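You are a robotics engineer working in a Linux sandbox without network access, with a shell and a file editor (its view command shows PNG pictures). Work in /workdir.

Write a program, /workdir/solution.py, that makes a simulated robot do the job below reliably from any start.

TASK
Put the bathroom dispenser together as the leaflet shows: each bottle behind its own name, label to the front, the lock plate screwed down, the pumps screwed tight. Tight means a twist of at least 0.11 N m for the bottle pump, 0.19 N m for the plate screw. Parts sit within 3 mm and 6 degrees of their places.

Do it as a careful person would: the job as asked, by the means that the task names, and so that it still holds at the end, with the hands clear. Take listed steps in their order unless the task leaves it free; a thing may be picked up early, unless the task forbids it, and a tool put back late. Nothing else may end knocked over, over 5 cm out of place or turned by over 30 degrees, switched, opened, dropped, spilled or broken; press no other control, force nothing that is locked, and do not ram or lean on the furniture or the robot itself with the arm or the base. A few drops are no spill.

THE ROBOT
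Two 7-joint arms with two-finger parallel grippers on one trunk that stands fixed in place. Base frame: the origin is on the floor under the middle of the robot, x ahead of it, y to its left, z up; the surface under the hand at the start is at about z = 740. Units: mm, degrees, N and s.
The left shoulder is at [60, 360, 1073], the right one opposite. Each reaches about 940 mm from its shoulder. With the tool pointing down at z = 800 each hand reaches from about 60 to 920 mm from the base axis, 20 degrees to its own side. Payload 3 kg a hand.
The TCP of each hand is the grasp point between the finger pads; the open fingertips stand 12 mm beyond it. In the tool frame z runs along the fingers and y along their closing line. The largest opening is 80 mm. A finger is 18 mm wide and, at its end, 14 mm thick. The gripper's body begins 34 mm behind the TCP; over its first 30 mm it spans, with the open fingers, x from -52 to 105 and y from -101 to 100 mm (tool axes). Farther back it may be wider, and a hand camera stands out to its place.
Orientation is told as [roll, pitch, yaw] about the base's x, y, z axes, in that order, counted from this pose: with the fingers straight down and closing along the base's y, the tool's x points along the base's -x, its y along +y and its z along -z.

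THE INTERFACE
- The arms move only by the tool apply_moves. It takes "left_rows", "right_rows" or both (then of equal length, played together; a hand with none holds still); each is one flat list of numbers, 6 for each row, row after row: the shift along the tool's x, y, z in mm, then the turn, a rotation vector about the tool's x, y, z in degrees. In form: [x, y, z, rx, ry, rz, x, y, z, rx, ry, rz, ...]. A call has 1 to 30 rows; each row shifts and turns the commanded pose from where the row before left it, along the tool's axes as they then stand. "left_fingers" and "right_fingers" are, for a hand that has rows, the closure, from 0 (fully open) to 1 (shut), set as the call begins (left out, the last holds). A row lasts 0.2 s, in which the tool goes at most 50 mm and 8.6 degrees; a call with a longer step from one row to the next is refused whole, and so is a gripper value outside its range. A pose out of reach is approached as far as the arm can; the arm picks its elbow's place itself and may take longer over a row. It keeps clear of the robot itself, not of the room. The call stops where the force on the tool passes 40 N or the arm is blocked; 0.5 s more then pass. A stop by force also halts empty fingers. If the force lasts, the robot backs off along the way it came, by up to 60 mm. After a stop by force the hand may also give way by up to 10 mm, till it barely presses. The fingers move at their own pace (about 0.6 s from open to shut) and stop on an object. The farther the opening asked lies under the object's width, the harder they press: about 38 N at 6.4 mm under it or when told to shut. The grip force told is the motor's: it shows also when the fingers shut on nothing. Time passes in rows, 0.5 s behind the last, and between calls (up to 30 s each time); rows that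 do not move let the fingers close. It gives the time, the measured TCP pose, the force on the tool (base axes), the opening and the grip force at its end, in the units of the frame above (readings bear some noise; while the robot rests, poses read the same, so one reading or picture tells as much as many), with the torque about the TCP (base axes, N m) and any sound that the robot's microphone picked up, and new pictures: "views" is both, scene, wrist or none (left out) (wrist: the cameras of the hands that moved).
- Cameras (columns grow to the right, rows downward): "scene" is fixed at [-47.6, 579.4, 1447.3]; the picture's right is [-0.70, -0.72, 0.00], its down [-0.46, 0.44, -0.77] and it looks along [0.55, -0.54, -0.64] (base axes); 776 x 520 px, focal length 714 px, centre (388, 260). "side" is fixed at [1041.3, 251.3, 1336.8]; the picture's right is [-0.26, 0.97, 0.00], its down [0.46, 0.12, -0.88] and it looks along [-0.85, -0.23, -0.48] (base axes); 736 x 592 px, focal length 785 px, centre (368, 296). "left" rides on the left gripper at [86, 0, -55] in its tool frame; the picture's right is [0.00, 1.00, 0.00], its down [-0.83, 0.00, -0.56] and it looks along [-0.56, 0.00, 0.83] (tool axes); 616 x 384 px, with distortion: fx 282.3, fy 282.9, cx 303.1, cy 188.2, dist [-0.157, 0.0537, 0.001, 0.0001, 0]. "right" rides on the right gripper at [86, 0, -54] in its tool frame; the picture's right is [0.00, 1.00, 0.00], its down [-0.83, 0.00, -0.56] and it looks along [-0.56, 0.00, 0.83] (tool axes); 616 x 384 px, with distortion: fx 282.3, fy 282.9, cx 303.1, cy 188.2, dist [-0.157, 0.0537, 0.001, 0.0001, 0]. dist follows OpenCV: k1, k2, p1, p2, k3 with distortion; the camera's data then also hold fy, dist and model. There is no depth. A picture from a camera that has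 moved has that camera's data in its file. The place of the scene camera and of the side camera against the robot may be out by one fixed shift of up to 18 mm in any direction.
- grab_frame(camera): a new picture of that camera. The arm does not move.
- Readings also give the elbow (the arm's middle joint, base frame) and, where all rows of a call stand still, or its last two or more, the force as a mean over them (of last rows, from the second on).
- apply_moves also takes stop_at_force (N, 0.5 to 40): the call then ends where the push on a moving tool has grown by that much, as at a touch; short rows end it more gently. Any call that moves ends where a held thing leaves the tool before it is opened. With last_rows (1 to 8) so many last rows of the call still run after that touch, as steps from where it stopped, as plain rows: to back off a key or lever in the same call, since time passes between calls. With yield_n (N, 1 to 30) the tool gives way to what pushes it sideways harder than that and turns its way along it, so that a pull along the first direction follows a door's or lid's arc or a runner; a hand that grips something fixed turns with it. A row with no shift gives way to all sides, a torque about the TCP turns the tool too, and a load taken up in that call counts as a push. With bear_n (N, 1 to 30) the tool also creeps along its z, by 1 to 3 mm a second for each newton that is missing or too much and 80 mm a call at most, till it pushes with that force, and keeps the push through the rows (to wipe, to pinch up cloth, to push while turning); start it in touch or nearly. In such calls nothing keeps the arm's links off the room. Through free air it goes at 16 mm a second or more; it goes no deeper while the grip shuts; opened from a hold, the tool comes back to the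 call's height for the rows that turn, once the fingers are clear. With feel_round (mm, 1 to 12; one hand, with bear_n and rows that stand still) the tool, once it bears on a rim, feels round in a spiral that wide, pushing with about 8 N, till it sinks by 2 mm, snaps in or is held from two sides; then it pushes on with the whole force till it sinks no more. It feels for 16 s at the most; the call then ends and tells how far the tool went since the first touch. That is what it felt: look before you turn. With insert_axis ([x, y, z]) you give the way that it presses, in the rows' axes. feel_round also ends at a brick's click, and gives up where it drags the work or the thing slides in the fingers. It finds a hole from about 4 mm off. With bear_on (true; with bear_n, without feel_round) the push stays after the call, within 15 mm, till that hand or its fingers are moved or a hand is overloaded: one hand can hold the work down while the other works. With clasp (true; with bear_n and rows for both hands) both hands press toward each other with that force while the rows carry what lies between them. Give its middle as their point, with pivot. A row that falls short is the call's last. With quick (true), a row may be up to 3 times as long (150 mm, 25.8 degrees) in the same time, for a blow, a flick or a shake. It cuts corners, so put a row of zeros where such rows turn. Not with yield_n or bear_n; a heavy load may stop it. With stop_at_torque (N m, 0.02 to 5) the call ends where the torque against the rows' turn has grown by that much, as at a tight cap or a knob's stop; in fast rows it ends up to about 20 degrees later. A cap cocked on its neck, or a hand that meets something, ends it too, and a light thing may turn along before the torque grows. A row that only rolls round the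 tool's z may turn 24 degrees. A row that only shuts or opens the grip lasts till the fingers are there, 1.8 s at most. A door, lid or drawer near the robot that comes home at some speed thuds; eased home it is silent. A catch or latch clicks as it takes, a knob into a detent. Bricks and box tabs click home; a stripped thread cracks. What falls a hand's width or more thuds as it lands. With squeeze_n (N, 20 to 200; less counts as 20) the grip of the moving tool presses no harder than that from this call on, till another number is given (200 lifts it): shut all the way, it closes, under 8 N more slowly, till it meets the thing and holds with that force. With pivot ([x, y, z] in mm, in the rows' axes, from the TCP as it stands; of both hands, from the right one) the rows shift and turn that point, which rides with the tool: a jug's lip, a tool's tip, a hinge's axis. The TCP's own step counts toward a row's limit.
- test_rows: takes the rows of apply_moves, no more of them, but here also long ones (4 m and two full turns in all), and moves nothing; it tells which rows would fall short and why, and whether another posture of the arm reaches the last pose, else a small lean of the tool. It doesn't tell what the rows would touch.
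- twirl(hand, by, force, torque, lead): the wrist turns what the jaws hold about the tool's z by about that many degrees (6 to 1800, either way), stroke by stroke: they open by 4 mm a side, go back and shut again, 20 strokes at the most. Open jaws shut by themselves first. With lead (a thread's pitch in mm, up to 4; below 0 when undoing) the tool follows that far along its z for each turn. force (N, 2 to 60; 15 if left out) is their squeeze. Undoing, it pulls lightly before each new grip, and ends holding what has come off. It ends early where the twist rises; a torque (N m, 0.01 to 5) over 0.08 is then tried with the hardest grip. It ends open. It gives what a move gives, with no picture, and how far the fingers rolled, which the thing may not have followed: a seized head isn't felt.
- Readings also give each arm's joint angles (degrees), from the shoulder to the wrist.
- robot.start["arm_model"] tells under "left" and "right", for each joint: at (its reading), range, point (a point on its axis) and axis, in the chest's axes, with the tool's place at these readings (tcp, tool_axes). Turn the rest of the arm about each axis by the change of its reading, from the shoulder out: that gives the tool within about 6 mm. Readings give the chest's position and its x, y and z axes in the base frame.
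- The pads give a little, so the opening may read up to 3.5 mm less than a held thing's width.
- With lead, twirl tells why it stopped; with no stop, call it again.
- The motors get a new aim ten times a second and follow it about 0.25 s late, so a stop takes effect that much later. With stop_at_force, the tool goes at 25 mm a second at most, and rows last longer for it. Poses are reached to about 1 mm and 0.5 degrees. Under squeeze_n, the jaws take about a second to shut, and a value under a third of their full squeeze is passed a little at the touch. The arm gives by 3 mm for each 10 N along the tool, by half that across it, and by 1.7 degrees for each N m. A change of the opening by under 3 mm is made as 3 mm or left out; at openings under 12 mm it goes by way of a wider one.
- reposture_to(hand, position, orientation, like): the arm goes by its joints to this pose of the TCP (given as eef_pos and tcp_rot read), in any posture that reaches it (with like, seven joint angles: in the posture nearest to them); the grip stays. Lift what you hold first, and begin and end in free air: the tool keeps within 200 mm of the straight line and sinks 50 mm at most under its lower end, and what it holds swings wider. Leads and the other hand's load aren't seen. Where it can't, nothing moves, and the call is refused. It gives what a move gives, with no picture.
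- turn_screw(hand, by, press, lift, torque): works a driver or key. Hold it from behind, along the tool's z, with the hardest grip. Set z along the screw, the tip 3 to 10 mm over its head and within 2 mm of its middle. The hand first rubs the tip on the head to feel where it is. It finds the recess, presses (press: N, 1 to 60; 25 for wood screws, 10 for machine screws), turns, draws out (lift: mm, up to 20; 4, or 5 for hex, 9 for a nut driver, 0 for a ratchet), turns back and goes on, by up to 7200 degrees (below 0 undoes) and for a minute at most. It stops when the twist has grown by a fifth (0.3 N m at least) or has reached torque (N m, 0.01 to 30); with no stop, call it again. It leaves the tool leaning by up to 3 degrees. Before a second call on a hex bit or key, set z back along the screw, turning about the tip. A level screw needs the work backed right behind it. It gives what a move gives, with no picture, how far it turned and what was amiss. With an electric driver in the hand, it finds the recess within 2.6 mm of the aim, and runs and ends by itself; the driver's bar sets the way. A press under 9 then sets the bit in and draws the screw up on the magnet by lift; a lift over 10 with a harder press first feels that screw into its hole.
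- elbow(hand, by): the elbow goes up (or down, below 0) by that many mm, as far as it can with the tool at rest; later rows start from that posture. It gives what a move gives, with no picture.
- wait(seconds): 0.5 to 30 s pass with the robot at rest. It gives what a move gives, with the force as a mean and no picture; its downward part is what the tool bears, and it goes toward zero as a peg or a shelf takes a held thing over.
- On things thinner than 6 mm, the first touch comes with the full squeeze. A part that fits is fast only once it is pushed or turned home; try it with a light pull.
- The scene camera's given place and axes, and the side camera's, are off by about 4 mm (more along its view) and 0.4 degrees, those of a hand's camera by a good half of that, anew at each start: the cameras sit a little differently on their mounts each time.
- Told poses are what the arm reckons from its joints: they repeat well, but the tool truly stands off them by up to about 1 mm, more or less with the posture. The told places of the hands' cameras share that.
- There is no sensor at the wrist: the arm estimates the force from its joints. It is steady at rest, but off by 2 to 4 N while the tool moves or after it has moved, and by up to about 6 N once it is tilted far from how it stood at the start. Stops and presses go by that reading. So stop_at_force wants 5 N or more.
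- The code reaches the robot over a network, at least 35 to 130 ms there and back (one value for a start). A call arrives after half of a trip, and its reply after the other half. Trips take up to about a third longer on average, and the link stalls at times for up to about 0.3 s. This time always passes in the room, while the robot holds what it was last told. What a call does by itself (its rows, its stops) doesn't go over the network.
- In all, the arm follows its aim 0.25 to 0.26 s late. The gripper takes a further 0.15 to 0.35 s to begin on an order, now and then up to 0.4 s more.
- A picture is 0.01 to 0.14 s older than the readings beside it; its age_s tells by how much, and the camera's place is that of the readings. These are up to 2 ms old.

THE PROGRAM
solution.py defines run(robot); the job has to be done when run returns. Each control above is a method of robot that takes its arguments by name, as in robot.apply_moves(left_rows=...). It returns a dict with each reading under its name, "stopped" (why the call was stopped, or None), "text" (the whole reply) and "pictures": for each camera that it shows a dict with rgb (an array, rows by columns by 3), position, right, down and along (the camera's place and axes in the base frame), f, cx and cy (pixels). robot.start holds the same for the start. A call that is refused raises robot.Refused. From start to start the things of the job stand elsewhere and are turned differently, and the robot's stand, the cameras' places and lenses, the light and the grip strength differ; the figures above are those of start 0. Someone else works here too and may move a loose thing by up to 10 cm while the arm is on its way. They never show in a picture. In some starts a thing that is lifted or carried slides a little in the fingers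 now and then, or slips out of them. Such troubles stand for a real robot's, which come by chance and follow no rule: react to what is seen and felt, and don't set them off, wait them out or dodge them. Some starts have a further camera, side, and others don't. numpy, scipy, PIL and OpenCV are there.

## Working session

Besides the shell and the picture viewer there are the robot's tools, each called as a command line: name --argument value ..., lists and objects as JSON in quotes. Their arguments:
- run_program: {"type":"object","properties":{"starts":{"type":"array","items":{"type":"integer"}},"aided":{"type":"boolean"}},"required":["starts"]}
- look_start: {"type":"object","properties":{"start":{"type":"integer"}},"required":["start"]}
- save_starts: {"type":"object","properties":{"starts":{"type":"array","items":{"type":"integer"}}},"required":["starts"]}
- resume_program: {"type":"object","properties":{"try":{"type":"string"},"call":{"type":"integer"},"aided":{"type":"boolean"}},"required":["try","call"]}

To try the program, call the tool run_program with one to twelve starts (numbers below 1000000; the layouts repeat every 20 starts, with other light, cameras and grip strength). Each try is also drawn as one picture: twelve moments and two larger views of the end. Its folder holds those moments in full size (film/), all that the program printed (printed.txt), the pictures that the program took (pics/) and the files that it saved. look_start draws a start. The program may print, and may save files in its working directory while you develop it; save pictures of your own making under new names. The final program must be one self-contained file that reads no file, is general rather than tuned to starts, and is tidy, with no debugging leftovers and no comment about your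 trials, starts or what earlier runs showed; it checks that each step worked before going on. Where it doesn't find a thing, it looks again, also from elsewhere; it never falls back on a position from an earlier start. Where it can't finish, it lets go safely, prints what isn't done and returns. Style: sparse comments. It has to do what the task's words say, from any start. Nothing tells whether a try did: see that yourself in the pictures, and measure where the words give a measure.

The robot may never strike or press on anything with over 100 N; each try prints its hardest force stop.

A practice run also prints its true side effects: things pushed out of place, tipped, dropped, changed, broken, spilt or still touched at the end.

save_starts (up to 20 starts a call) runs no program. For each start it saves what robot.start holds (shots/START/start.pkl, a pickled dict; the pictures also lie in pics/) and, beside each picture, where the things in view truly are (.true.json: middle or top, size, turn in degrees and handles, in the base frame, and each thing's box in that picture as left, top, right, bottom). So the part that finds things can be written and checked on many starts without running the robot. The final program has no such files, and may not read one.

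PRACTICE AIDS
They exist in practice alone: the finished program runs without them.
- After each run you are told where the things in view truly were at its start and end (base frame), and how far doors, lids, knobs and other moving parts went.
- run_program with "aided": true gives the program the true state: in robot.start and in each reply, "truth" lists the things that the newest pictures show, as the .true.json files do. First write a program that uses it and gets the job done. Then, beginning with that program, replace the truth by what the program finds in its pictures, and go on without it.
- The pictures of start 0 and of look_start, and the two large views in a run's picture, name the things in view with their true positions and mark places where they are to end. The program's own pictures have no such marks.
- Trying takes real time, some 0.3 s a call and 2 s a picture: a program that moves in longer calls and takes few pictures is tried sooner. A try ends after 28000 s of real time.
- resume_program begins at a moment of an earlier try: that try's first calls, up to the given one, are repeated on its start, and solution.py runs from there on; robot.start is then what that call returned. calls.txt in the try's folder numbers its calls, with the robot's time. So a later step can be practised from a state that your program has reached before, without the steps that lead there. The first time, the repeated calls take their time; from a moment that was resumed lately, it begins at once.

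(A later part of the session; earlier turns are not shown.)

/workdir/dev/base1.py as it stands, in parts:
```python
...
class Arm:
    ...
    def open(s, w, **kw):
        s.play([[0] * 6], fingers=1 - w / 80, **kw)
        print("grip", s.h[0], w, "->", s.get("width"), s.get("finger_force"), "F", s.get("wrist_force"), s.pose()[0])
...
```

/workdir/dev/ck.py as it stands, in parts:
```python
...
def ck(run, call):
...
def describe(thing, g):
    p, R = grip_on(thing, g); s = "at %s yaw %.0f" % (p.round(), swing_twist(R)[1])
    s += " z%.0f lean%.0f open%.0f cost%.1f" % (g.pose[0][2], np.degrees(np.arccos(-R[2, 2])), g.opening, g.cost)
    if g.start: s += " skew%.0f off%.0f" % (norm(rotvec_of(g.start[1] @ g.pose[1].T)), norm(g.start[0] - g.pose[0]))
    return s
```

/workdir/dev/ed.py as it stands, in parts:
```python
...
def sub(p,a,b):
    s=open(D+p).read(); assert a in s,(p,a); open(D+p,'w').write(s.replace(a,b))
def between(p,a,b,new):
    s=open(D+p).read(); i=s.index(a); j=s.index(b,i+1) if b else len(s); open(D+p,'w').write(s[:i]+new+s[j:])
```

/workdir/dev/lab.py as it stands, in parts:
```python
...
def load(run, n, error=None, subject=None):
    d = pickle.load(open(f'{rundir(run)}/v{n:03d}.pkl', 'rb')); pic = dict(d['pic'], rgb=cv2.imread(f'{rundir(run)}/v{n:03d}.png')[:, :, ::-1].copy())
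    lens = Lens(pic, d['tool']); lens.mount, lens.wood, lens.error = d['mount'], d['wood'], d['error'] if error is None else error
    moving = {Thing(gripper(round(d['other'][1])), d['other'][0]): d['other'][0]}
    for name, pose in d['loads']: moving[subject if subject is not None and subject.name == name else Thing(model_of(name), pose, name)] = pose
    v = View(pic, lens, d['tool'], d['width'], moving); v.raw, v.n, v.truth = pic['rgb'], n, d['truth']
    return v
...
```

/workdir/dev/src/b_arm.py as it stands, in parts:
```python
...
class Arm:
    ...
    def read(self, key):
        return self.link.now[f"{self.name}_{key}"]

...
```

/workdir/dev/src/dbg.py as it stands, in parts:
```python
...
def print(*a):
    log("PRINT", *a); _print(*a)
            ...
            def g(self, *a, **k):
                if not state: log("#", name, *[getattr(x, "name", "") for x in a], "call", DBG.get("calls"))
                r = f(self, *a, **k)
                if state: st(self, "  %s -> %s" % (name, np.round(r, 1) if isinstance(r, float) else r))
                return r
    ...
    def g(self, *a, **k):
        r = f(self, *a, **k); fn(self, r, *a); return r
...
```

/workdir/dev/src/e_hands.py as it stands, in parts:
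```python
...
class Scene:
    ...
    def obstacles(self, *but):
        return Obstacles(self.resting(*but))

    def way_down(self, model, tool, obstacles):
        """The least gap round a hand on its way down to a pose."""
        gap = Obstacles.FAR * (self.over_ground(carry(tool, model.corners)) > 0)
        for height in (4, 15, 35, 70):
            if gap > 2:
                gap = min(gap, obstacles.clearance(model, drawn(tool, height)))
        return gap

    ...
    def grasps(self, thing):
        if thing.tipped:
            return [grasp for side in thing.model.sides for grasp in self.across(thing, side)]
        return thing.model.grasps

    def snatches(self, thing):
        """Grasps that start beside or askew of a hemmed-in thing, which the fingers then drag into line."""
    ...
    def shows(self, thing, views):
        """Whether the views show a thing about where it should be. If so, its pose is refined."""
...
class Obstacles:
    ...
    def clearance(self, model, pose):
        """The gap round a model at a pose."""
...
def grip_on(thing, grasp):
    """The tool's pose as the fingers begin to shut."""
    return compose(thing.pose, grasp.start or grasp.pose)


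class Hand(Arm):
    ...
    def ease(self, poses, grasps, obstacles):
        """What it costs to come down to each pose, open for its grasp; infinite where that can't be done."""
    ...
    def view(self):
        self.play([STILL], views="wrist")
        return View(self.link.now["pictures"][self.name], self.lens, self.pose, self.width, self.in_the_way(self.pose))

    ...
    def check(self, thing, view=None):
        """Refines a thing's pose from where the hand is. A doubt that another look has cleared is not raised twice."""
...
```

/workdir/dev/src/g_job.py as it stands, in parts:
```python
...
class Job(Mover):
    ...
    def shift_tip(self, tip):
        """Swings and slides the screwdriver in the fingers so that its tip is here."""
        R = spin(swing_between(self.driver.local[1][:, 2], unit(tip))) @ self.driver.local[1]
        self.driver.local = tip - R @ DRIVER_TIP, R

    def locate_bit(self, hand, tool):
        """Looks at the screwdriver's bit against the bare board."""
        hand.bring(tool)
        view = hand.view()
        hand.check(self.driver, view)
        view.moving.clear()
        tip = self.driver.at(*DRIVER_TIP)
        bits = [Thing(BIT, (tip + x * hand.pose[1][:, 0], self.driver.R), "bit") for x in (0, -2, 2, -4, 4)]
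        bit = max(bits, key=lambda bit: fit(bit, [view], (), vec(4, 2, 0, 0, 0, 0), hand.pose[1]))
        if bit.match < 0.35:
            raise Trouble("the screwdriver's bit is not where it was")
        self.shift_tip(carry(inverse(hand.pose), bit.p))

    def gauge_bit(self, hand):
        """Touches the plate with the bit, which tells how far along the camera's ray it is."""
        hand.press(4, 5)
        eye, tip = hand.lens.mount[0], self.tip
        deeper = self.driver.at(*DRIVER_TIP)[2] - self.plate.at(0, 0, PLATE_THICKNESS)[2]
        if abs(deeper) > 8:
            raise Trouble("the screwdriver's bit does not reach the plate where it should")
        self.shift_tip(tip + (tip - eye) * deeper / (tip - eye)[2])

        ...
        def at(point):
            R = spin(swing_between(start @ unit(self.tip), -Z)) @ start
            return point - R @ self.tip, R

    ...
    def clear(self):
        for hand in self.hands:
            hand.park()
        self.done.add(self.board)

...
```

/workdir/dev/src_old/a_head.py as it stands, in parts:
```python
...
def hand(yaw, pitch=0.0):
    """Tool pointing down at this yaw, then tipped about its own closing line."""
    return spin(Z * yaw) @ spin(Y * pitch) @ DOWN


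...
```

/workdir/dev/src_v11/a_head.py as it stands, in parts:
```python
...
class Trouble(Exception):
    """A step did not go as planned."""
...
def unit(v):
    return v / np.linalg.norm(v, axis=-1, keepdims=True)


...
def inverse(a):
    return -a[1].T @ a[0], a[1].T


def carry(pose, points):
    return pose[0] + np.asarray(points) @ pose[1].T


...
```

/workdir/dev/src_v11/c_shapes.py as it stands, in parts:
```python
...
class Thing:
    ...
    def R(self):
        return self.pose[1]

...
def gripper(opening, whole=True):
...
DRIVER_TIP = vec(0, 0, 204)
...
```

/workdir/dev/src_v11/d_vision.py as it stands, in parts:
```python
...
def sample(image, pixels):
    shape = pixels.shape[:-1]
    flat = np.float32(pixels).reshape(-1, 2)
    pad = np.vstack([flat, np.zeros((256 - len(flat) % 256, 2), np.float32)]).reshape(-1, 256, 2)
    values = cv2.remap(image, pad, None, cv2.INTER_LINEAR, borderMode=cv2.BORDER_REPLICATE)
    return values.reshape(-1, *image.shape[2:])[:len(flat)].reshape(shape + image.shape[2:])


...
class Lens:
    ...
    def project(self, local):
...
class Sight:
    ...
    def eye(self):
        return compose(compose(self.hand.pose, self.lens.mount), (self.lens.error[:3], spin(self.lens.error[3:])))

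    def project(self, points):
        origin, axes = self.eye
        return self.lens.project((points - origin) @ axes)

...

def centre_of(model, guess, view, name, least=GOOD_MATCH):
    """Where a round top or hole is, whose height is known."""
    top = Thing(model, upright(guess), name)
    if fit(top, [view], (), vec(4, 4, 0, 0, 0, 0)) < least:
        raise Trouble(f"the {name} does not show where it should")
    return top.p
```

```bash
cd /workdir; awk '$1>=1250 && $1<=1345' runs/051_start77/log.txt | grep -v "# find\| view " | sed 's/  */ /g' | cut -c1-260 | head -40; cat dev/src/b_arm.py
```

```text
1250 # fetch screwdriver call 731
1250 # hover call 731
1250 low way [521.1 34.5 838.3] [477.4 -48.6 779. ] [477.4 -48.6 791.9] [477.4 -48.6 791.9] [477.4 -48.6 791.9]
1255 fit screwdrive m0.84 v114 [478. 39.4 794.7] yaw -89.9 tilt 92.0 d [ 0. -4.4 -0.1] 1.2 HELD | err 0.2 -3.6 -2.8 tyaw 1 tilt 1
1258 settle -> None r [477. -44.3 780.2] [0.1, -24.3, 90.1] F [-1.5, 0.1, -0.7] Tz 0.24 w 26.4
1259 fit screwdrive m0.79 v115 [476.8 43.4 787.8] yaw -89.8 tilt 94.6 d [-0. -0.7 2.5] 1.5 HELD | err 0.1 -3.3 -2.5 tyaw 1 tilt 1
1260 settle -> None r [477.5 -43.4 780.1] [-0.1, -22.4, 90.2] F [-1.5, -0.5, 0.0] Tz 0.21 w 26.4
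1264 >> stopped in row 14 (right hand): the force on the tool changed by as much as was asked; the commanded pose now lies on the row's li
1264 sink -> True r [477.8 -43.3 764.7] [0.0, -22.5, 90.2] F [1.1, -1.1, 0.8] Tz 0.3 w 26.4
1264 lower -> -0.6 r [477.8 -43.3 764.7] [0.0, -22.5, 90.2] F [1.1, -1.1, 0.8] Tz 0.3 w 26.4
1264 # withdraw call 740
1268 >> right hand out of reach, approached as far as the arm can: row 2 (row 2: joint 6, 7 at its end (1 is at the shoulder); short by 26
1268 PRINT Could not take stock: the right arm was stopped: out of reach.
1272 >> right hand out of reach, approached as far as the arm can: row 1 (row 1: joint 6, 7 at its end (1 is at the shoulder); short by 16
1289 fit holder m0.06 v116 [668.2 0.3 750.2] yaw -1.9 tilt 0.0 d [4.9 0.5 0. ] 1.8 | err -31.8 44.3 2.2 tyaw 7 tilt 0
1289 fit holder m0.13 v116 [676.9 -5.5 750.2] yaw -5.5 tilt 0.0 d [13.6 -5.4 0. ] 5.4 | err -23.1 38.5 2.2 tyaw 7 tilt 0
1295 fit holder m0.03 v117 [664. 1.1 750.2] yaw -4.3 tilt 0.0 d [0.7 1.3 0. ] 4.3 | err -36.0 45.1 2.2 tyaw 7 tilt 0
1309 # spot holder call 765
1309 fit holder m0.96 v118,119,120 [699.4 -43.8 750.2] yaw 7.0 tilt 0.0 d [-0.5 2.1 0. ] 1.0 | err -0.6 0.2 2.2 tyaw 7 tilt 0
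1311 fit holder m0.96 v121 [699.1 -43.5 750.2] yaw 7.1 tilt 0.0 d [-0.3 0.4 0. ] 0.1 | err -0.9 0.5 2.2 tyaw 7 tilt 0
1311 ===== tighten the left screw call 767
1311 # tighten_screw call 767
1311 # take_driver screw call 767
1314 fit screwdrive m0.00 v122 [474.9 44.8 769.5] yaw -87.3 tilt 92.8 d [-2.6 0.2 0. ] 2.4 | err -43.4 64.0 -0.5 tyaw 8 tilt 0
1320 fit screwdrive m0.01 v123 [470.2 45.9 769.5] yaw -85.9 tilt 92.8 d [-7.3 1.3 0. ] 3.8 | err -45.5 65.3 -0.5 tyaw 8 tilt 0
1320 fit screwdrive m0.02 v123 [465.5 47.9 769.5] yaw -82.6 tilt 92.8 d [-12. 3.4 0. ] 7.1 | err -44.5 67.9 -0.5 tyaw 8 tilt 0
1330 # spot screwdriver call 777
1330 fit screwdrive m0.83 v124,125,126 [508.8 -18.9 767. ] yaw -82.2 tilt 92.8 d [ 3. -1.5 0. ] 1.2 | err -0.4 1.1 -3.0 tyaw 8 tilt 0
1333 fit screwdrive m0.84 v127 [508.4 -18.9 767. ] yaw -82.0 tilt 92.8 d [-0.4 -0. 0. ] 0.3 | err -0.3 1.2 -3.0 tyaw 8 tilt 0
1333 # fetch screwdriver call 779
1333 plan screwdriver None 0.0s
1333 # shift screwdriver call 779
1333 # pick screwdriver call 779


# ---------------------------------------------------------------- motion

WRIST_BACK, WRIST_RADIUS = 207.0, 60.0


class Chain:
    """Kinematics of one arm, for many poses at once."""
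    STRETCHED = 30.0

    def __init__(self, model, chest):
        self.at = np.radians(model["at"])
        self.low, self.high = np.radians(model["range"]).T
        self.point = np.array(model["point"]) + chest
        self.axis = unit(np.array(model["axis"]))
        self.tcp = np.array(model["tcp"]) + chest
        self.tool = Rotation.from_matrix(np.array(model["tool_axes"]).T).as_matrix()

    def forward(self, q):
        R, t = np.tile(np.eye(3), (len(q), 1, 1)), np.zeros((len(q), 3))
        points, axes = [], []
        for j in range(7):
            points.append(R @ self.point[j] + t)
            axes.append(R @ self.axis[j])
            R = R @ Rotation.from_rotvec((q[:, j] - self.at[j])[:, None] * self.axis[j]).as_matrix()
            t = points[-1] - R @ self.point[j]
        return R @ self.tcp + t, R @ self.tool, np.stack(points, 1), np.stack(axes, 1)

    def solve(self, p, R, seed, steps=30):
        """Joint angles near the seed, their least distance from a limit (-1 if none), the wrist's knuckles."""
        q = np.radians(seed)
        for _ in range(steps):
            tip, tool, points, axes = self.forward(q)
            error = np.hstack([(p - tip) / 300, Rotation.from_matrix(R @ tool.transpose(0, 2, 1)).as_rotvec()])
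            J = np.concatenate([np.cross(axes, tip[:, None] - points) / 300, axes], 2)
            step = (J @ np.linalg.solve(J.transpose(0, 2, 1) @ J + 1e-3 * np.eye(6), error[..., None]))[..., 0]
            step *= np.minimum(1, 0.5 / (np.abs(step).max(1, keepdims=True) + 1e-9))
            q = np.clip(q + step, self.low, self.high)
        room = np.degrees(np.minimum(q - self.low, self.high - q).min(1))
        room = np.minimum(room, np.degrees(q[:, 3]) - self.STRETCHED)
        return np.degrees(q), np.where(np.linalg.norm(error, axis=1) < 0.004, room, -1), points[:, 5]


class Arm:
    WRIST_MID = -45.0

    def __init__(self, link, name):
        self.link, self.name = link, name
        self.side = 1 if name == "left" else -1
        self.chain = Chain(link.now["arm_model"][name], vec(*link.now["chest position"]))
        self.shoulder = self.chain.point[0]
        self.aim = self.pose
        self.aim_known, self.strained = True, False

    def read(self, key):
        return self.link.now[f"{self.name}_{key}"]

    @property
    def pose(self):
        R = Rotation.from_euler("xyz", self.read("tcp_rot"), degrees=True).as_matrix() @ DOWN
        return vec(*self.read("eef_pos")), R

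    @property
    def width(self):
        return self.read("width")

    def bearing(self, p, R):
        return heading(p - WRIST_BACK * R[:, 2] - self.shoulder)

    def wrist_angle(self, p, R, near=WRIST_MID):
        """Rough angle of the last joint at this pose, with the elbow up."""
        return near + wrap(self.side * (swing_twist(R)[1] - self.bearing(p, R)) - near)

    def yaw_for(self, p, wrist):
        return heading(p - self.shoulder) + self.side * wrist

    def seed(self, p, R):
        return [-self.side * self.bearing(p, R), 5, 0, 115, 0, 60, self.wrist_angle(p, R)]

    def postures(self, poses):
        p, R = (np.array(v) for v in zip(*poses))
        return self.chain.solve(p, R, np.array([self.seed(*pose) for pose in poses]))

    def room(self, poses):
        """How far the joints stay from their limits at each pose; -1 if out of reach."""
        return self.postures(poses)[1]

    def path(self, start, goal, wrist, step, turn):
        """Poses along a straight line, turning the way that the wrist has room for."""
        (p0, R0), (p1, R1) = start, goal
        (s0, t0), (s1, t1) = swing_twist(R0), swing_twist(R1)
        twist = wrap(t1 - t0)
        if abs(twist) > 25:
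            change = self.wrist_angle(p1, R1) - self.wrist_angle(p0, R0, wrist)
            change = self.side * change + wrap(self.bearing(p1, R1) - self.bearing(p0, R0))
            twist = change + wrap(twist - change)
        n = max(1, int(np.ceil(max(norm(p1 - p0) / step, norm([twist, *(s1 - s0)]) / turn))))
        while True:
            poses = [(p0 + f * (p1 - p0), spin(s0 + f * (s1 - s0)) @ pointing(t0 + f * twist)) for f in np.arange(n + 1) / n]
            if max(norm(rotvec_of(a[1].T @ b[1])) for a, b in zip(poses, poses[1:])) <= turn + 0.01:
                return poses, wrist + self.side * twist
            n += 1

    def way(self, goals, step, turn):
        """The paths from one pose to the next, joined. Each corner occurs twice."""
        way, wrist = [], self.wrist_angle(*goals[0], self.read("joint angles")[6])
        for start, goal in zip(goals, goals[1:]):
            poses, wrist = self.path(start, goal, wrist, step, turn)
            way += poses
        return way

    def rows(self, goals, step=45.0, turn=8.4):
        way = self.way([self.aim, *goals], step, turn)
        return [np.round([*(a[1].T @ (b[0] - a[0])), *rotvec_of(a[1].T @ b[1])], 5) for a, b in zip(way, way[1:])]

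    def play(self, rows, opening=None, **options):
        """Runs rows and keeps track of the commanded pose. Returns why they were stopped, or None."""
        if opening is not None:
            options[f"{self.name}_fingers"] = float(np.clip(1 - opening / 80, 0, 1))
        pivot = vec(*options.get("pivot", (0, 0, 0)))
        if "pivot" in options:
            options["pivot"] = pivot.tolist()
        for i in range(0, len(rows), 30):
            batch = rows[i:i + 30]
            reply = self.link.call("apply_moves", **{f"{self.name}_rows": [float(v) for r in batch for v in r]}, **options)
            p, R = self.aim
            for row in batch:
                turned = R @ spin(row[3:])
                p, R = p + R @ (vec(*row[:3]) + pivot) - turned @ pivot, turned
            self.aim = p, R
            short = "out of reach" in reply["text"]
            self.strained |= short
            if reply["stopped"] or short or "bear_n" in options:
                self.aim, self.aim_known = self.pose, False
            if reply["stopped"] or short:
                return reply["stopped"] or "out of reach"
        return None

    def go(self, *goals, step=45.0, turn=8.4, rest=0, **options):
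        """Moves through free air."""
        why = self.play(self.rows(goals, step, turn) + [STILL] * rest, **options)
        if why:
            raise Trouble(f"the {self.name} arm was stopped: {why}")
        (p, R), (true_p, true_R) = self.aim, self.pose
        share = 0.3 if self.aim_known else 1.0
        self.aim = p + share * (true_p - p), R @ spin(share * rotvec_of(R.T @ true_R))
        self.aim_known = True

    def shift(self, by, **options):
        self.go((self.aim[0] + by, self.aim[1]), **options)

    def settle(self, pose, local=(0, 0, 0), tolerance=0.45):
        """Repeats the move to a pose till this point of the tool is where it should be."""
        for _ in range(4):
            self.go(pose, step=10.0)
            error = carry(pose, local) - carry(self.pose, local)
            if norm(error[:2]) < tolerance and abs(error[2]) < 2 * tolerance:
                break

    def sink(self, pose, force=10.0, step=5.0):
        """Moves gently to a pose. Returns whether it touched something on the way."""
        return bool(self.play(self.rows([pose], step, 2.0), stop_at_force=force))

    def grip(self, opening, squeeze=None):
        self.play([STILL], opening, **({"squeeze_n": squeeze} if squeeze else {}))
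        return self.width

    def roll(self, angle, step=23.0, **options):
        n = int(np.ceil(abs(angle) / step))
        return self.play([[0, 0, 0, 0, 0, angle / n]] * n, **options)

    def press(self, force, rows=3):
        """Bears on what is under the tool. Returns the height at which it rests."""
        self.play([STILL] * rows, bear_n=force)
        return self.pose[0][2]

    def nudge(self, pivot=Z, **options):
        """Turns a little, clockwise about the line to the pivot. Returns the torque that is then read."""
        self.play([[0, 0, 0, *3.5 * unit(pivot)], STILL, STILL], pivot=pivot, **options)
        return self.read("torque")[2]

    def idle_torque(self, pivot=Z):
        """What a nudge reads when nothing resists."""
        return np.mean([self.nudge(pivot) for _ in range(4)])

    def raise_elbow(self):
        """Undoes the sag that long turns of the wrist leave in the arm."""
        elbow = self.chain.forward(np.radians(self.postures([self.aim])[0]))[2][0, 3]
        sag = elbow[2] - self.read("elbow")[2]
        if sag > 60:
            with suppress(Trouble):
                self.link.call("elbow", hand=self.name, by=float(sag))
            self.aim, self.aim_known = self.pose, False

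    def unwind(self, p, R):
        """Goes to a pose in free air with the elbow up."""
        q, M = self.postures([(p, R)])[0][0], R @ DOWN
        angles = [heading(M[2, :0:-1]), heading((norm(M[:2, 0]), -M[2, 0])), heading(M[:, 0])]
        self.link.call("reposture_to", hand=self.name, position=p.tolist(), orientation=angles, like=q.tolist())
        self.aim, self.aim_known = self.pose, False


class Link:
    """The robot's controls, and the latest readings."""

    def __init__(self, robot):
        self.robot, self.now = robot, robot.start

    def call(self, control, **arguments):
        try:
            self.now = getattr(self.robot, control)(**arguments)
        except self.robot.Refused as refusal:
            raise Trouble(f"{control} was refused: {refusal}")
        return self.now
```

```bash
cd /workdir; sed -n 738,762p runs/051_start77/calls.txt | cut -c1-250; head -c 600 runs/051_start77/calls.txt; cat dev/src/dbg.py | sed -n 1,165p | grep -n "def \|call" | head -40; ls runs/051_start77/ | grep -v "^v\|^state" ; ls runs/051_start77/film
```

```text
738 1259.2 s apply_moves
739 1260.2 s apply_moves
740 1263.7 s apply_moves
741 1265.0 s apply_moves
742 1266.4 s apply_moves
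743 1267.5 s apply_moves
744 1268.7 s apply_moves
745 1269.8 s apply_moves
746 1271.2 s apply_moves
747 1272.0 s apply_moves
748 1277.3 s reposture_to
749 1278.5 s apply_moves
750 1279.8 s apply_moves
751 1280.7 s apply_moves
752 1281.9 s apply_moves
753 1282.8 s apply_moves
754 1283.6 s apply_moves
755 1284.5 s apply_moves
756 1287.9 s apply_moves
757 1288.8 s apply_moves
758 1294.2 s apply_moves
759 1295.1 s apply_moves
760 1299.0 s apply_moves
761 1299.9 s apply_moves
762 1304.4 s apply_moves
1 2.6 s apply_moves
2 5.7 s apply_moves
3 9.4 s apply_moves
4 11.0 s apply_moves
5 13.5 s apply_moves
6 14.4 s apply_moves
7 16.1 s apply_moves
8 17.0 s apply_moves
9 21.9 s apply_moves
10 22.8 s apply_moves
11 26.0 s apply_moves
12 26.8 s apply_moves
13 30.0 s apply_moves
14 30.9 s apply_moves
15 34.0 s apply_moves
16 34.8 s apply_moves
17 37.9 s apply_moves
18 41.4 s apply_moves
19 42.3 s apply_moves
20 44.8 s apply_moves
21 46.5 s apply_moves
22 51.4 s apply_moves
23 52.3 s apply_moves
24 56.7 s apply_moves
25 57.5 s apply_moves
26 60.9 s apply_moves
27 61.7 s apply_moves
28 64.2 s apply_mo7:def log(*a):
9:def print(*a):
11:_call = Link.call
12:def _logged(self, control, **a):
13:    DBG["link"] = self; DBG["calls"] = DBG.get("calls", 0) + 1
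14:    r = _call(self, control, **a); DBG["t"] = r["time"]
19:Link.call = _logged
21:def vs_truth(t):
29:def tilt_of(t): return np.degrees(np.arccos(np.clip(t.R[2, 2], -1, 1)))
31:def fit(thing, views, *a, **k):
41:def fit_area(thing, views, others):
48:def _v(self):
56:def st(arm, tag=""):
58:def traced(cls, *names, state=False):
60:        def wrap_(f, name=name):
61:            def g(self, *a, **k):
62:                if not state: log("#", name, *[getattr(x, "name", "") for x in a], "call", DBG.get("calls"))
69:def _i(self, link):
73:def _f(self, b, views):
82:def describe(thing, g):
88:def _p(self, thing, *a, **k):
95:def _shared():
98:def checkpoint(job, name):
99:    log("=====", name, "call", DBG.get("calls"))
102:        def persistent_id(self, o): return ids.get(id(o))
103:    with open("state%03d.pkl" % DBG.get("calls", 0), "wb") as f: P(f).dump((job, DBG["n"], DBG.get("calls", 0)))
104:def restore(robot, blob):
107:        def persistent_load(self, k): return d[k]
108:    job, DBG["n"], DBG["calls"] = U(io.BytesIO(base64.b64decode(blob))).load(); DBG["job"] = job
115:def _pe(self):
119:def after(cls, name, fn):
121:    def g(self, *a, **k):
130:def _r(self):
131:    n, q, e = DBG.get("calls"), self.read("joint angles"), self.read("elbow"); _re(self)
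132:    if DBG.get("calls") != n: log("@ elbow", self.name, np.round(q), e[2], "->", np.round(self.read("joint angles")), self.read("elbow")[2])
135:def _g(self, *goals, **k):
140:def make_job(robot):
147:def _co(self, thing, grasp):
153:def _pl(self, rows, opening=None, **options):
calls.txt
film
film.png
fits.pkl
log.txt
pics
printed.txt
solution.py
00_0s.png
01_51s.png
02_104s.png
03_168s.png
04_262s.png
05_405s.png
06_653s.png
07_805s.png
08_992s.png
09_1233s.png
10_1517s.png
11_1833s.png
```

```bash
cd /workdir; awk '$1>=1219 && $1<=1280' runs/051_start77/log.txt | grep -E " q \[|elbow|>>" | sed 's/  */ /g; s/F \[.*w / w /' | cut -c1-200; echo; awk '$1>=955 && $1<=1000' runs/051_start77/log.txt | grep -E " q \[|elbow|>>" | sed 's/  */ /g; s/F \[.*w / w /' | cut -c1-200; sed -n 11,20p dev/src/dbg.py; sed -n 128,140p dev/src/dbg.py; python3 -c "
import pickle;s=pickle.load(open('shots/0/start.pkl','rb'));print(s['arm_model']['right']['range'],s['arm_model']['left']['range'])"; grep -h "@ elbow" runs/051*/log.txt | sed 's/  */ /g' | cut -c1-130
```

```text
1219 view 111 right [587.9 -47.6 964.8] [0.0, -13.9, 29.7] q [-92 -25 121 121 35 36 -22] elb [ 137 -192 1342]
1234 view 112 right [476. -61.4 914.2] [3.2, -54.4, 61.2] q [ -13 8 46 143 123 27 -149] elb [ 170 -325 1378]
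1238 view 113 right [501.9 -9.7 873.3] [3.1, -54.4, 61.8] q [ -5 24 42 130 132 20 -164] elb [ 249 -323 1336]
1255 view 114 right [478.1 -49.1 791.4] [-0.3, -23.2, 90.2] q [ -14 58 59 109 126 -32 -201] elb [ 358 -363 1206]
1259 view 115 right [477. -44.3 780.2] [0.1, -24.3, 90.1] q [ -14 59 59 108 126 -31 -201] elb [ 362 -363 1197]
1264 >> stopped in row 14 (right hand): the force on the tool changed by as much as was asked; the commanded pose now lies on the row's li
1268 >> right hand out of reach, approached as far as the arm can: row 2 (row 2: joint 6, 7 at its end (1 is at the shoulder); short by 26
1272 >> right hand out of reach, approached as far as the arm can: row 1 (row 1: joint 6, 7 at its end (1 is at the shoulder); short by 16

 965 view 92 right [477.9 -47.8 933.6] [0.1, -23.0, 90.3] q [ 9 5 26 139 37 28 -88] elb [ 154 -309 1382]
 967 view 93 right [476.2 -50.6 809.4] [-0.1, -22.9, 89.9] q [ 8 25 29 137 43 11 -99] elb [ 252 -294 1329]
 984 view 94 left [590. 181.5 951.9] [-55.0, 0.5, -24.8] q [ 15 24 -12 110 54 83 -48] elb [ 259 326 1330]
 988 view 95 left [569.6 135.2 913.4] [-54.6, 0.5, -24.8] q [ 20 25 -12 114 59 76 -50] elb [ 261 306 1324]
_call = Link.call
def _logged(self, control, **a):
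    DBG["link"] = self; DBG["calls"] = DBG.get("calls", 0) + 1
    r = _call(self, control, **a); DBG["t"] = r["time"]
    for l in r["text"].split("\n"):
        if l and not l.startswith(("time", "left_", "right_", "chest", "left joints", "right joints", "stops so far")) and "picture" not in l: log("   >>", l[:130])
    if r.get("pictures") and r.get("truth"): DBG["truth"] = r["truth"]
    return r
Link.call = _logged
TNAME = {"board": "board", "holder": "holder", "lock plate": "lock plate", "screwdriver": "driver", "screw": "plate screw", "pump": "pump"}
after(Arm, "nudge", lambda h, r, *a: log("@ nudge %.2f" % r))
_re = Arm.raise_elbow
def _r(self):
    n, q, e = DBG.get("calls"), self.read("joint angles"), self.read("elbow"); _re(self)
    if DBG.get("calls") != n: log("@ elbow", self.name, np.round(q), e[2], "->", np.round(self.read("joint angles")), self.read("elbow")[2])
Arm.raise_elbow = _r
_go = Arm.go
def _g(self, *goals, **k):
    if k.get("step") == 22.0: log("  low way", *[g[0] for g in goals])
    return _go(self, *goals, **k)
Arm.go = _g
STATE = None
def make_job(robot):
[[-164.0, 164.0], [-99.0, 99.0], [-164.0, 164.0], [6.0, 174.0], [-164.0, 164.0], [-33.0, 179.0], [-209.0, 119.0]] [[-164.0, 164.0], [-99.0, 99.0], [-164.0, 164.0], [6.0, 174.0], [-164.0, 164.0], [-33.0, 179.0], [-209.0, 119.0]]
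 98 @ elbow right [-143. 54. 127. 142. -40. 80. 8.] 1299.1 -> [-163. 39. 141. 144. -25. 70. -6.] 1357.9
 160 @ elbow right [-147. 50. 129. 143. -38. 78. 5.] 1314.0 -> [-161. 40. 139. 144. -27. 71. -5.] 1354.0
 770 @ elbow right [-145. 51. 129. 142. -38. 79. 6.] 1311.1 -> [-162. 40. 140. 144. -26. 71. -5.] 1357.0
 820 @ elbow left [-128. 71. 122. 140. -53. 95. 18.] 1215.8 -> [-160. 40. 138. 143. -27. 71. -5.] 1355.3
 95 @ elbow right [-143. 54. 127. 142. -41. 80. 7.] 1300.2 -> [-162. 40. 140. 144. -26. 70. -6.] 1356.9
 163 @ elbow right [-145. 52. 128. 142. -39. 79. 6.] 1308.0 -> [-161. 40. 139. 144. -26. 70. -6.] 1356.1
 476 @ elbow right [-47. -64. 90. 128. 69. 75. 8.] 1209.9 -> [-70. -12. 122. 133. 16. 42. 40.] 1372.2
 793 @ elbow right [-145. 52. 128. 143. -39. 79. 6.] 1306.1 -> [-161. 40. 139. 144. -26. 70. -5.] 1355.0
 843 @ elbow left [-141. 56. 126. 142. -42. 82. 9.] 1290.0 -> [-163. 39. 141. 144. -25. 70. -6.] 1359.0
 938 @ elbow left [-79. 47. 76. 148. 46. 36. 44.] 1275.0 -> [-45. 16. 43. 145. 75. 63. 27.] 1361.0
1143 @ elbow right [-68. -45. 77. 140. 35. 76. -48.] 1308.9 -> [-35. -14. 48. 143. 5. 64. -22.] 1393.2
1194 @ elbow right [ -55. 56. 99. 121. -59. 76. -144.] 1262.2 -> [ -67. 8. 95. 126. -10. 50. -176.] 1387.0
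1398 @ elbow right [-35. 39. 82. 126. -68. 55. -94.] 1312.0 -> [ -13. 13. 54. 129. -40. 36. -110.] 1370.0
 75 @ elbow left [ -12. 55. 73. 94. -54. 73. -110.] 1235.0 -> [ 17. 30. 29. 97. -16. 57. -129.] 1312.0
 101 @ elbow left [-140. 57. 126. 142. -43. 83. 10.] 1285.9 -> [-162. 40. 140. 144. -26. 70. -5.] 1356.1
 166 @ elbow left [-101. 63. 102. 149. -55. 83. -134.] 1231.1 -> [-149. 17. 150. 154. -9. 55. -171.] 1396.0
 182 @ elbow left [-132. 66. 123. 140. -50. 91. 15.] 1240.0 -> [-164. 39. 141. 144. -24. 70. -7.] 1360.0
 184 @ elbow left [-150. 43. 123. 136. -36. 75. -8.] 1334.1 -> [-161. 35. 130. 137. -28. 69. -15.] 1362.9
 239 @ elbow left [-144. 53. 128. 142. -40. 80. 7.] 1304.1 -> [-160. 41. 139. 144. -27. 71. -4.] 1353.1
 310 @ elbow left [-51. -36. 95. 140. 47. 35. 9.] 1326.0 -> [-58. -10. 99. 144. -0. 24. 42.] 1381.9
 320 @ elbow left [-138. 59. 125. 141. -45. 85. 11.] 1277.3 -> [-162. 39. 140. 144. -26. 71. -6.] 1358.1
 363 @ elbow left [-146. 51. 129. 143. -38. 78. 5.] 1309.9 -> [-163. 39. 140. 144. -25. 70. -6.] 1357.9
 525 @ elbow left [-146. 51. 129. 143. -38. 78. 5.] 1311.8 -> [-163. 39. 141. 144. -25. 70. -6.] 1358.0
 870 @ elbow left [-142. 55. 127. 142. -41. 81. 8.] 1296.2 -> [-162. 40. 140. 144. -26. 70. -6.] 1357.1
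1008 @ elbow left [-140. 58. 126. 142. -44. 83. 10.] 1282.9 -> [-161. 40. 139. 144. -27. 71. -5.] 1354.0
1175 @ elbow left [-142. 55. 126. 142. -42. 81. 8.] 1296.0 -> [-161. 40. 139. 144. -26. 70. -5.] 1356.2
1262 @ elbow left [ -79. 57. 94. 128. -51. 84. -137.] 1250.1 -> [ -79. 10. 85. 132. -9. 62. -168.] 1382.8
1736 @ elbow left [-116. -46. 108. 106. 20. 136. 68.] 1277.2 -> [-153. -20. 154. 108. 13. 128. 96.] 1343.9
1812 @ elbow left [ -56. 45. 91. 128. -52. 65. -101.] 1294.9 -> [ -49. 9. 77. 132. -13. 46. -128.] 1382.0
1834 @ elbow left [-65. -50. 81. 126. 51. 74. -8.] 1286.0 -> [-46. -10. 72. 130. 12. 54. 19.] 1387.9
1973 @ elbow left [-144. 53. 128. 142. -40. 80. 7.] 1301.9 -> [-164. 39. 141. 144. -24. 70. -7.] 1359.1
 99 @ elbow right [-140. 58. 126. 142. -44. 83. 10.] 1281.8 -> [-161. 40. 139. 144. -27. 71. -5.] 1355.0
 153 @ elbow right [-48. -38. 82. 148. 42. 39. 31.] 1328.9 -> [-27. -14. 58. 150. -2. 30. 62.] 1391.0
 825 @ elbow left [-130. 68. 123. 140. -51. 92. 17.] 1231.1 -> [-161. 39. 139. 144. -26. 71. -5.] 1356.9
 921 @ elbow left [-88. 49. 82. 157. 44. 32. 43.] 1272.1 -> [-59. 10. 57. 153. 77. 64. 24.] 1376.1
1331 @ elbow right [ 51. -50. -61. 160. -50. 61. -149.] 1306.9 -> [ 13. -29. -21. 164. -14. 44. -175.] 1387.0
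 101 @ elbow right [-140. 56. 126. 142. -43. 82. 9.] 1289.0 -> [-163. 39. 140. 144. -25. 70. -6.] 1357.9
 159 @ elbow right [-143. 53. 127. 142. -40. 80. 7.] 1302.0 -> [-160. 41. 138. 144. -27. 71. -4.] 1352.9
 848 @ elbow left [-137. 60. 125. 141. -45. 85. 12.] 1272.0 -> [-162. 40. 140. 144. -26. 70. -6.] 1356.0
 935 @ elbow left [-99. 54. 86. 167. 34. 27. 49.] 1256.1 -> [-99. 11. 96. 162. 76. 61. 22.] 1385.1
1322 @ elbow right [ 101. 64. -121. 143. 37. 98. -48.] 1251.1 -> [ 144. 33. -152. 146. 10. 82. -17.] 1378.1
1380 @ elbow right [124. 45. -95. 119. 42. 74. -79.] 1301.9 -> [123. 9. -83. 122. 6. 61. -53.] 1383.8
```

```bash
cd /workdir; grep -nE "out of reach|passed its" runs/051_start80/log.txt | sed 's/  */ /g' | cut -c1-150;  awk '$1>=1640 && $1<=1850' runs/051_start80/log.txt | grep -E " q \[|elbow|>> l|passed|PRINT| # (pick|hover|shift|stand|set_d|put_a)|low way" | sed 's/  */ /g; s/F \[.*w / w /' | cut -c1-170 | head -50; grep -B8 -A3 "passed its" runs/051_start82/log.txt | sed 's/  */ /g' | cut -c1-170
```

```text
85: 101 >> left hand out of reach, approached as far as the arm can: row 1
135: 182 >> left hand out of reach, approached as far as the arm can: row 1
138: 184 >> left hand out of reach, approached as far as the arm can: row 1
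173: 239 >> left hand out of reach, approached as far as the arm can: row 1
233: 320 >> left hand out of reach, approached as far as the arm can: row 1
266: 363 >> left hand out of reach, approached as far as the arm can: row 1
329: 525 >> left hand out of reach, approached as far as the arm can: row 1
434: 870 >> left hand out of reach, approached as far as the arm can: row 1
522:1008 >> left hand out of reach, approached as far as the arm can: row 1
607:1175 >> left hand out of reach, approached as far as the arm can: row 1
783:1566 >> stopped in row 9 (left hand): the force on the tool passed its limit at 40 N (the readings are from after the stop); the commanded
814:1623 >> left hand out of reach, approached as far as the arm can: row 2 (row 2: joint 6 at its end (1 is at the shoulder); short by 8.0 mm
815:1623 PRINT Could not put a pump on the shampoo bottle: the left arm was stopped: out of reach.
830:1659 >> left hand out of reach, approached as far as the arm can: row 12 (row 12: the arm would meet the robot's body; short by 4.0 mm and
831:1659 PRINT Could not put a pump on the shampoo bottle: the left arm was stopped: out of reach.
846:1689 >> left hand out of reach, approached as far as the arm can: row 9 (row 9: joint 5 at its end (1 is at the shoulder); short by 5.0 mm
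847:1689 PRINT Could not put a pump on the shampoo bottle: the left arm was stopped: out of reach.
858:1717 >> left hand out of reach, approached as far as the arm can: row 2 (row 2: the arm would meet the robot's body; short by 4.0 mm and 3
859:1717 PRINT Could not take stock: the left arm was stopped: out of reach.
861:1725 >> left hand out of reach, approached as far as the arm can: row 1 (row 1: the arm would meet the robot's body; short by 9.0 mm and 0
977:1973 >> left hand out of reach, approached as far as the arm can: row 1
1646 view 154 right [435.6 3.4 964.2] [0.0, -14.0, 30.3] q [ -8 0 53 141 -7 26 20] elb [ 117 -302 1389]
1646 # stand_up pump call 918
1646 # set_down left call 918
1646 # hover call 918
1659 >> left hand out of reach, approached as far as the arm can: row 12 (row 12: the arm would meet the robot's body; short by 4.0 mm and
1659 PRINT Could not put a pump on the shampoo bottle: the left arm was stopped: out of reach.
1668 view 155 left [ 499.1 145.2 1070. ] [80.0, 41.0, -109.8] q [ -43 -89 89 153 164 30 -209] elb [-115 84 1079]
1683 view 156 right [436.5 4.7 964.3] [0.1, -14.4, 30.0] q [-14 0 58 141 -8 26 21] elb [ 119 -302 1389]
1683 # stand_up pump call 935
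1683 # set_down left call 935
1683 # hover call 935
1689 >> left hand out of reach, approached as far as the arm can: row 9 (row 9: joint 5 at its end (1 is at the shoulder); short by 5.0 mm
1689 PRINT Could not put a pump on the shampoo bottle: the left arm was stopped: out of reach.
1698 view 157 left [ 485.2 171.1 1079.4] [40.4, 73.6, -162.0] q [-38 -66 74 160 157 41 89] elb [-113 125 1220]
1706 view 158 right [436.7 4.1 963.7] [-0.2, -13.7, 30.0] q [-17 0 61 140 -8 26 21] elb [ 121 -303 1389]
1706 # put_aside left call 950
1706 # set_down left call 950
1706 # hover call 950
1717 >> left hand out of reach, approached as far as the arm can: row 2 (row 2: the arm would meet the robot's body; short by 4.0 mm and 3
1717 PRINT Could not take stock: the left arm was stopped: out of reach.
1725 >> left hand out of reach, approached as far as the arm can: row 1 (row 1: the arm would meet the robot's body; short by 9.0 mm and 0
1726 view 159 left [ 372.2 -33.8 1051.2] [74.3, -3.8, -113.3] q [ -20 -99 95 148 130 23 -118] elb [-204 176 1018]
1736 @ elbow left [-116. -46. 108. 106. 20. 136. 68.] 1277.2 -> [-153. -20. 154. 108. 13. 128. 96.] 1343.9
1741 view 160 right [437.7 3.9 962.7] [0.0, -13.7, 29.8] q [-22 1 66 140 -9 26 22] elb [ 123 -304 1389]
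1741 # stand_up pump call 968
1741 # set_down left call 968
1741 # hover call 968
1755 view 161 left [ 510.2 121.3 1032.7] [33.8, 89.7, -154.7] q [-103 12 138 157 -150 65 -22] elb [ 113 377 1395]
1759 view 162 left [ 510.4 120.6 1023. ] [-33.6, 89.5, 137.8] q [-102 10 138 157 -150 66 -21] elb [ 116 364 1395]
1794 view 163 left [ 536.5 84.7 1015.8] [-0.1, 18.3, -60.1] q [-25 28 66 106 -31 83 -8] elb [ 252 366 1337]
1797 view 164 left [ 499.8 92.5 1036. ] [0.1, 12.0, -119.8] q [-56 27 98 125 -42 69 -57] elb [ 202 427 1359]
1803 view 165 left [ 524.4 137.8 1038.5] [-0.2, 5.1, 59.9] q [-86 9 112 128 -4 56 88] elb [ 138 376 1390]
1803 # pick pump call 990
1812 @ elbow left [ -56. 45. 91. 128. -52. 65. -101.] 1294.9 -> [ -49. 9. 77. 132. -13. 46. -128.] 1382.0
1813 view 166 left [515.2 120.8 968.9] [-0.2, 0.3, -164.7] q [ -49 9 77 132 -13 47 -128] elb [ 166 359 1382]
1814 view 167 left [515. 120.9 959.1] [-0.2, 0.3, -164.7] q [ -46 11 74 132 -16 46 -126] elb [ 176 365 1378]
1826 # hover call 1004
1834 @ elbow left [-65. -50. 81. 126. 51. 74. -8.] 1286.0 -> [-46. -10. 72. 130. 12. 54. 19.] 1387.9
1835 view 168 left [ 512.2 120.8 1023.9] [0.0, -0.3, 0.0] q [-46 -11 72 130 12 54 19] elb [ 93 282 1388]
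1840 view 169 left [ 513.8 122. 1013.7] [-0.1, 0.2, 0.4] q [-48 -8 74 130 10 53 21] elb [ 105 291 1389]
 331 # fetch screw call 177
 331 plan screw ('4.09', 'right', 'yaw -180') 0.7s
 331 # pick screw call 177
 338 view 55 right [278.1 -14.9 930.2] [0.0, 0.0, -180.0] q [ 11 -14 48 153 18 38 -135] elb [ 23 -304 1393]
 338 fit screw m0.78 v55 [278.3 -15. 769.9] yaw 0.3 tilt 0.0 d [0.4 0.1 0. ] 0.0 | err 0.3 0.0 -0.1 tyaw 0 tilt 0
 340 view 56 right [278.5 -14.6 793.8] [0.0, 0.0, 180.0] q [ 16 19 34 151 -38 17 -94] elb [ 207 -270 1350]
 340 fit screw m0.97 v56 [277.7 -14.9 769.9] yaw 0.3 tilt 0.0 d [-0.6 0.1 0. ] 0.0 | err -0.3 0.1 -0.1 tyaw 0 tilt 0
 341 settle -> None r [277.6 -15. 793.9] [0.0, 0.0, -180.0] F [-0.3, -0.6, 1.1] Tz 0.08 w 19.6
 343 >> stopped in row 4 (right hand): the force on the tool passed its limit at 40 N (the readings are from after the stop); the commande
 343 sink -> True r [277.7 -15.1 778.7] [0.0, 0.0, -179.5] F [-0.3, -0.1, 2.7] Tz -0.07 w 19.6
 344 close_on -> None r [277.6 -15.1 778.6] [0.0, 0.0, -179.5] F [-0.2, -0.1, 2.7] Tz -0.07 w 7.8
 344 is_caught -> False r [277.6 -15.1 778.6] [0.0, 0.0, -179.5] F [-0.2, -0.1, 2.7] Tz -0.07 w 7.8
```

```bash
cd /workdir; pkill -f mc.py; python3 - <<'E'
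exec(open('/workdir/dev/ed.py').read())
# bit
sub('d_vision.py','''def centre_of(''','''def tip_of(guess, axis, view):
    """Where the screwdriver's black tip shows. Its shaft mirrors the board, and may be darker or paler than that."""
    ray = unit(guess - view.eye[0])
    across = unit(np.cross(axis, ray))
    v, u = np.mgrid[-11:17.1:0.25, -14:14.1:0.25]
    points = guess + u[..., None] * across + v[..., None] * np.cross(across, ray)
    patch = sample(view.shade, view.project(points))
    v, u = np.mgrid[-3:9.1:0.25, -6:6.1:0.25]
    bit = np.abs(u) < np.minimum(2.7, 1.6 * v + 0.4)
    shapes = [cv2.GaussianBlur(np.float32(bit & part), (0, 0), 3) for part in (v > 2.8, v < 2.8)]
    basis, scales = np.linalg.qr(np.reshape([np.ones_like(u), u, v, *shapes], (5, -1)).T)
    shaft, cap = (cv2.matchTemplate(patch, np.float32(basis[:, k] * np.sign(scales[k, k])).reshape(u.shape), cv2.TM_CCORR)
                  for k in (3, 4))
    i, j = np.unravel_index(np.hypot(shaft, 1.5 * np.minimum(cap, 0)).argmax(), cap.shape)
    if cap[i, j] > -3:
        raise Trouble("the screwdriver's bit does not show where it should")
    return points[12 + i, 24 + j]


def centre_of(''')
between('g_job.py','''        hand.check(self.driver, view)
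        view.moving.clear()
        tip = self''','''    def gauge_bit''','''        self.scene.shows(self.driver, [view])
        self.shift_tip(carry(inverse(hand.pose), tip_of(self.driver.at(*DRIVER_TIP), self.driver.R[:, 2], view)))

''')
s=open('dev/src/c_shapes.py').read()
import re
s=re.sub(r'BIT = Model\(.*\n','',s); open('dev/src/c_shapes.py','w').write(s)
E
cat dev/ed.py; grep -n "def locate_bit" -A9 dev/src/g_job.py; sed -n 335,360p dev/src/c_shapes.py
cat > dev/t42.py <<'E'
exec(open('/workdir/dev/lab.py').read())
out=pickle.load(open('/workdir/dev/bits.pkl','rb'))[43:]; D=[]
for run,n,b,a,m,e in out:
    v=load(run,n,e); p=tip_of(b[0],b[1][:,2],v)
    ray=unit(b[0]-v.eye[0]); ac=unit(np.cross(b[1][:,2],ray)); up=np.cross(ac,ray)
    d=(p-a[0]); D.append((d@ac,d@up,m))
D=np.array(D); k=D[:,2]>0.65; print(k.sum(),D[k].mean(0),D[k].std(0),abs(D[k]).max(0))
E
python3 dev/t42.py
```

```text
D='/workdir/dev/src/'
def sub(p,a,b):
    s=open(D+p).read(); assert a in s,(p,a); open(D+p,'w').write(s.replace(a,b))
def between(p,a,b,new):
    s=open(D+p).read(); i=s.index(a); j=s.index(b,i+1) if b else len(s); open(D+p,'w').write(s[:i]+new+s[j:])
532:    def locate_bit(self, hand, tool):
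533-        """Looks at the screwdriver's bit against the bare board."""
534-        hand.bring(tool)
535-        view = hand.view()
536-        self.scene.shows(self.driver, [view])
537-        self.shift_tip(carry(inverse(hand.pose), tip_of(self.driver.at(*DRIVER_TIP), self.driver.R[:, 2], view)))
538-
539-    def gauge_bit(self, hand):
540-        """Touches the plate with the bit, which tells how far along the camera's ray it is."""
541-        hand.press(4, 5)
    rims=[(ring((0, 0, 0), 4.3), STEEL)], details=HOLE.rims * 2,
    spots=[("steel", 0.5, lattice(0, (-3, 0, 3), -2)), ("steel", 0.5, lattice(0, 0, (-6, -10, -14))),
           ("wood", 1.0, lattice(0, (-7, 7), (-10, -14))),
           ("wood", 1.0, vec((0, 0, 6), (0, 9, -2), (0, -9, -2), (0, 0, -22)))],
    stances=[Stance(tilt, level + height, yaws) for level in (0, BLOCK_HEIGHT)
             for tilt, height, yaws in ((LEVEL, SCREW_LENGTH, (0, 90)), (spin(Y * 78), 5.2, range(0, 360, 12)))],
    grasps=from_above([(0, 0, 8.7)], [yaw + half for yaw in range(0, 180, 30) for half in (0, 180)], 20, 9),
    sides=[Side(3.5, 20, 9, back=7)], squeeze=30, spacing=2.0, standing=ROUND, in_hand=())

# The driver's origin is the end of its handle, which is a little flatter along x.
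DRIVER_TIP = vec(0, 0, 204)
DRIVER = Model(
    [Solid(rod(profile).corners * (0.94, 1, 1), *look) for profile, *look in (
        ([(0, 9), (4, 14.3), (11, 16.5), (17.5, 16.7)], "yellow"), ([(17.5, 16.7), (48, 16.5), (78, 13)], "dark", -1),
        ([(78, 13), (96, 13.5), (102, 10.5), (105.5, 7.5)], "yellow"))]
    + [rod([(105.5, 2.7), (197.5, 2.7), (DRIVER_TIP[2], 0.3)], "grey")],
    spots=[("yellow", 0.4, lattice(0, (-8, 0, 8), (6, 13))), ("yellow", 0.4, lattice(0, (-6, 0, 6), (86, 98))),
           ("dark", 0.4, lattice(0, (-8, 8), (32, 50, 68))), ("grey", 0.3, lattice(0, 0, np.arange(115, 200, 12))),
           ("dark", -0.3, lattice(0, (-24, 24), (32, 50, 68)))],
    stances=[Stance(spin(Y * 92.8), 16.8, range(0, 360, 3))],
    grasps=[Grasp((Z * 26, spin(Z * roll)), 56, 30) for roll in (90, 270)],
    sides=[Side(92, 50, 27, (0, 20, -20), 1)], squeeze=60, spacing=4.0)
31 [-0.12  0.    0.84] [0.33 0.14 0.05] [1.13 0.31 0.91]
```

```bash
cd /workdir; cat > dev/t43.py <<'E'
exec(open('/workdir/dev/ck.py').read())
job=ck('051_start72',549); t=job.driver; t.found=True; sc=job.scene
print(t.p,t.at(*DRIVER_TIP),t.tipped)
for p in job.pumps: print('pump',p.p,p.found)
obs=sc.obstacles(t)
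G=sc.grasps(t)+sc.snatches(t); tools=[grip_on(t,g) for g in G]
gaps=np.array([sc.way_down(gripper(g.opening),T,obs) for g,T in zip(G,tools)])
print(len(G),(gaps>2).sum(),np.sort(gaps)[-10:])
for h in job.hands:
    c=h.ease(tools,G,obs); print(h.name,np.isfinite(c).sum())
    for i in np.argsort(c)[:4]: print('  ',c[i],describe(t,G[i]),gaps[i],Obstacles([t]).clearance(gripper(G[i].opening),tools[i]))
E
python3 dev/t43.py; grep -n "def gripper" -A22 dev/src/c_shapes.py
```

```text
[ 472.69 -288.48  779.44] [411.13 -95.61 754.46] True
pump [ 488.54 -324.61  862.87] True
pump [ 356.36 -356.46  766.37] True
pump [ 358.   -304.72  862.87] True
7424 84 [14.92 15.29 15.41 15.73 16.28 16.43 17.01 17.17 18.44 19.1 ]
right 76
   0.0 at [ 383. -108.  766.] yaw 118 z200 lean47 open80 cost3.0 skew10 off31 12.430056077251834 7.887763657751236
   0.0 at [ 384. -109.  765.] yaw 118 z199 lean27 open80 cost2.5 skew10 off30 11.461204404129084 7.887763657751236
   0.0 at [ 383. -108.  766.] yaw 128 z200 lean47 open80 cost3.2 skew20 off31 11.472116660058532 9.448826109696768
   0.0 at [ 383. -109.  765.] yaw 128 z199 lean27 open80 cost2.8 skew20 off31 17.170369736846894 9.448826109696796
left 42
   1.2587057923586795 at [ 384. -110.  764.] yaw -52 z197 lean7 open80 cost2.2 skew20 off30 10.346184434776035 9.448826109696853
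   1.2588883778026816 at [ 384. -110.  764.] yaw 128 z197 lean7 open80 cost2.2 skew20 off30 10.346184434776035 9.448826109696768
   1.285092031712097 at [ 382. -104.  764.] yaw -52 z203 lean7 open70 cost2.2 skew20 off30 11.436492921039353 6.528097137024304
   1.2852740625583114 at [ 382. -104.  764.] yaw 128 z203 lean7 open70 cost2.2 skew20 off30 11.436492921039367 6.528097137024133
217:def gripper(opening, whole=True):
218-    solids, inner = [], opening / 2
219-    for side in (1, -1):
220-        solids.append(block((-9.5, 9.5), (side * inner, side * (inner + 14.5)), (-8, FINGERTIP)))
221-        solids.append(Solid(np.vstack([lattice((-10, 10), (side * inner, side * (inner + 15)), -4),
222-                                       lattice((-11, 11), (side * (inner + 6), side * (inner + 29)), -34)])))
223-    return Model(solids + [PALM] + HAND_BODY * whole, spacing=10.0)
224-
225-
226-STEEL, SHINY = 2, 3
227-LEVEL = np.eye(3)
228-TABLE_HEIGHT, BOARD_THICKNESS = 740.0, 10.0
229-BOARD_HALF = vec(140, 340)
230-STANDS = ((-70, -205), (-30, -295), (60, -225))
231-STAND_HEIGHT = 110.0
232-SCREW_HOLES = ((-100, 85), (-100, 145))
233-BLOCK_HEIGHT = 16.0
234-REST_HEIGHT = 12.0
235-POCKETS = (70.0, 0.0, -70.0)
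236-POCKET_FLOOR, POCKET_RIM = 12.0, 38.0
237-POSTS = (122.0, -122.0)
238-POST_HEIGHT = 122.0
239-PLATE_THICKNESS = 5.0
```

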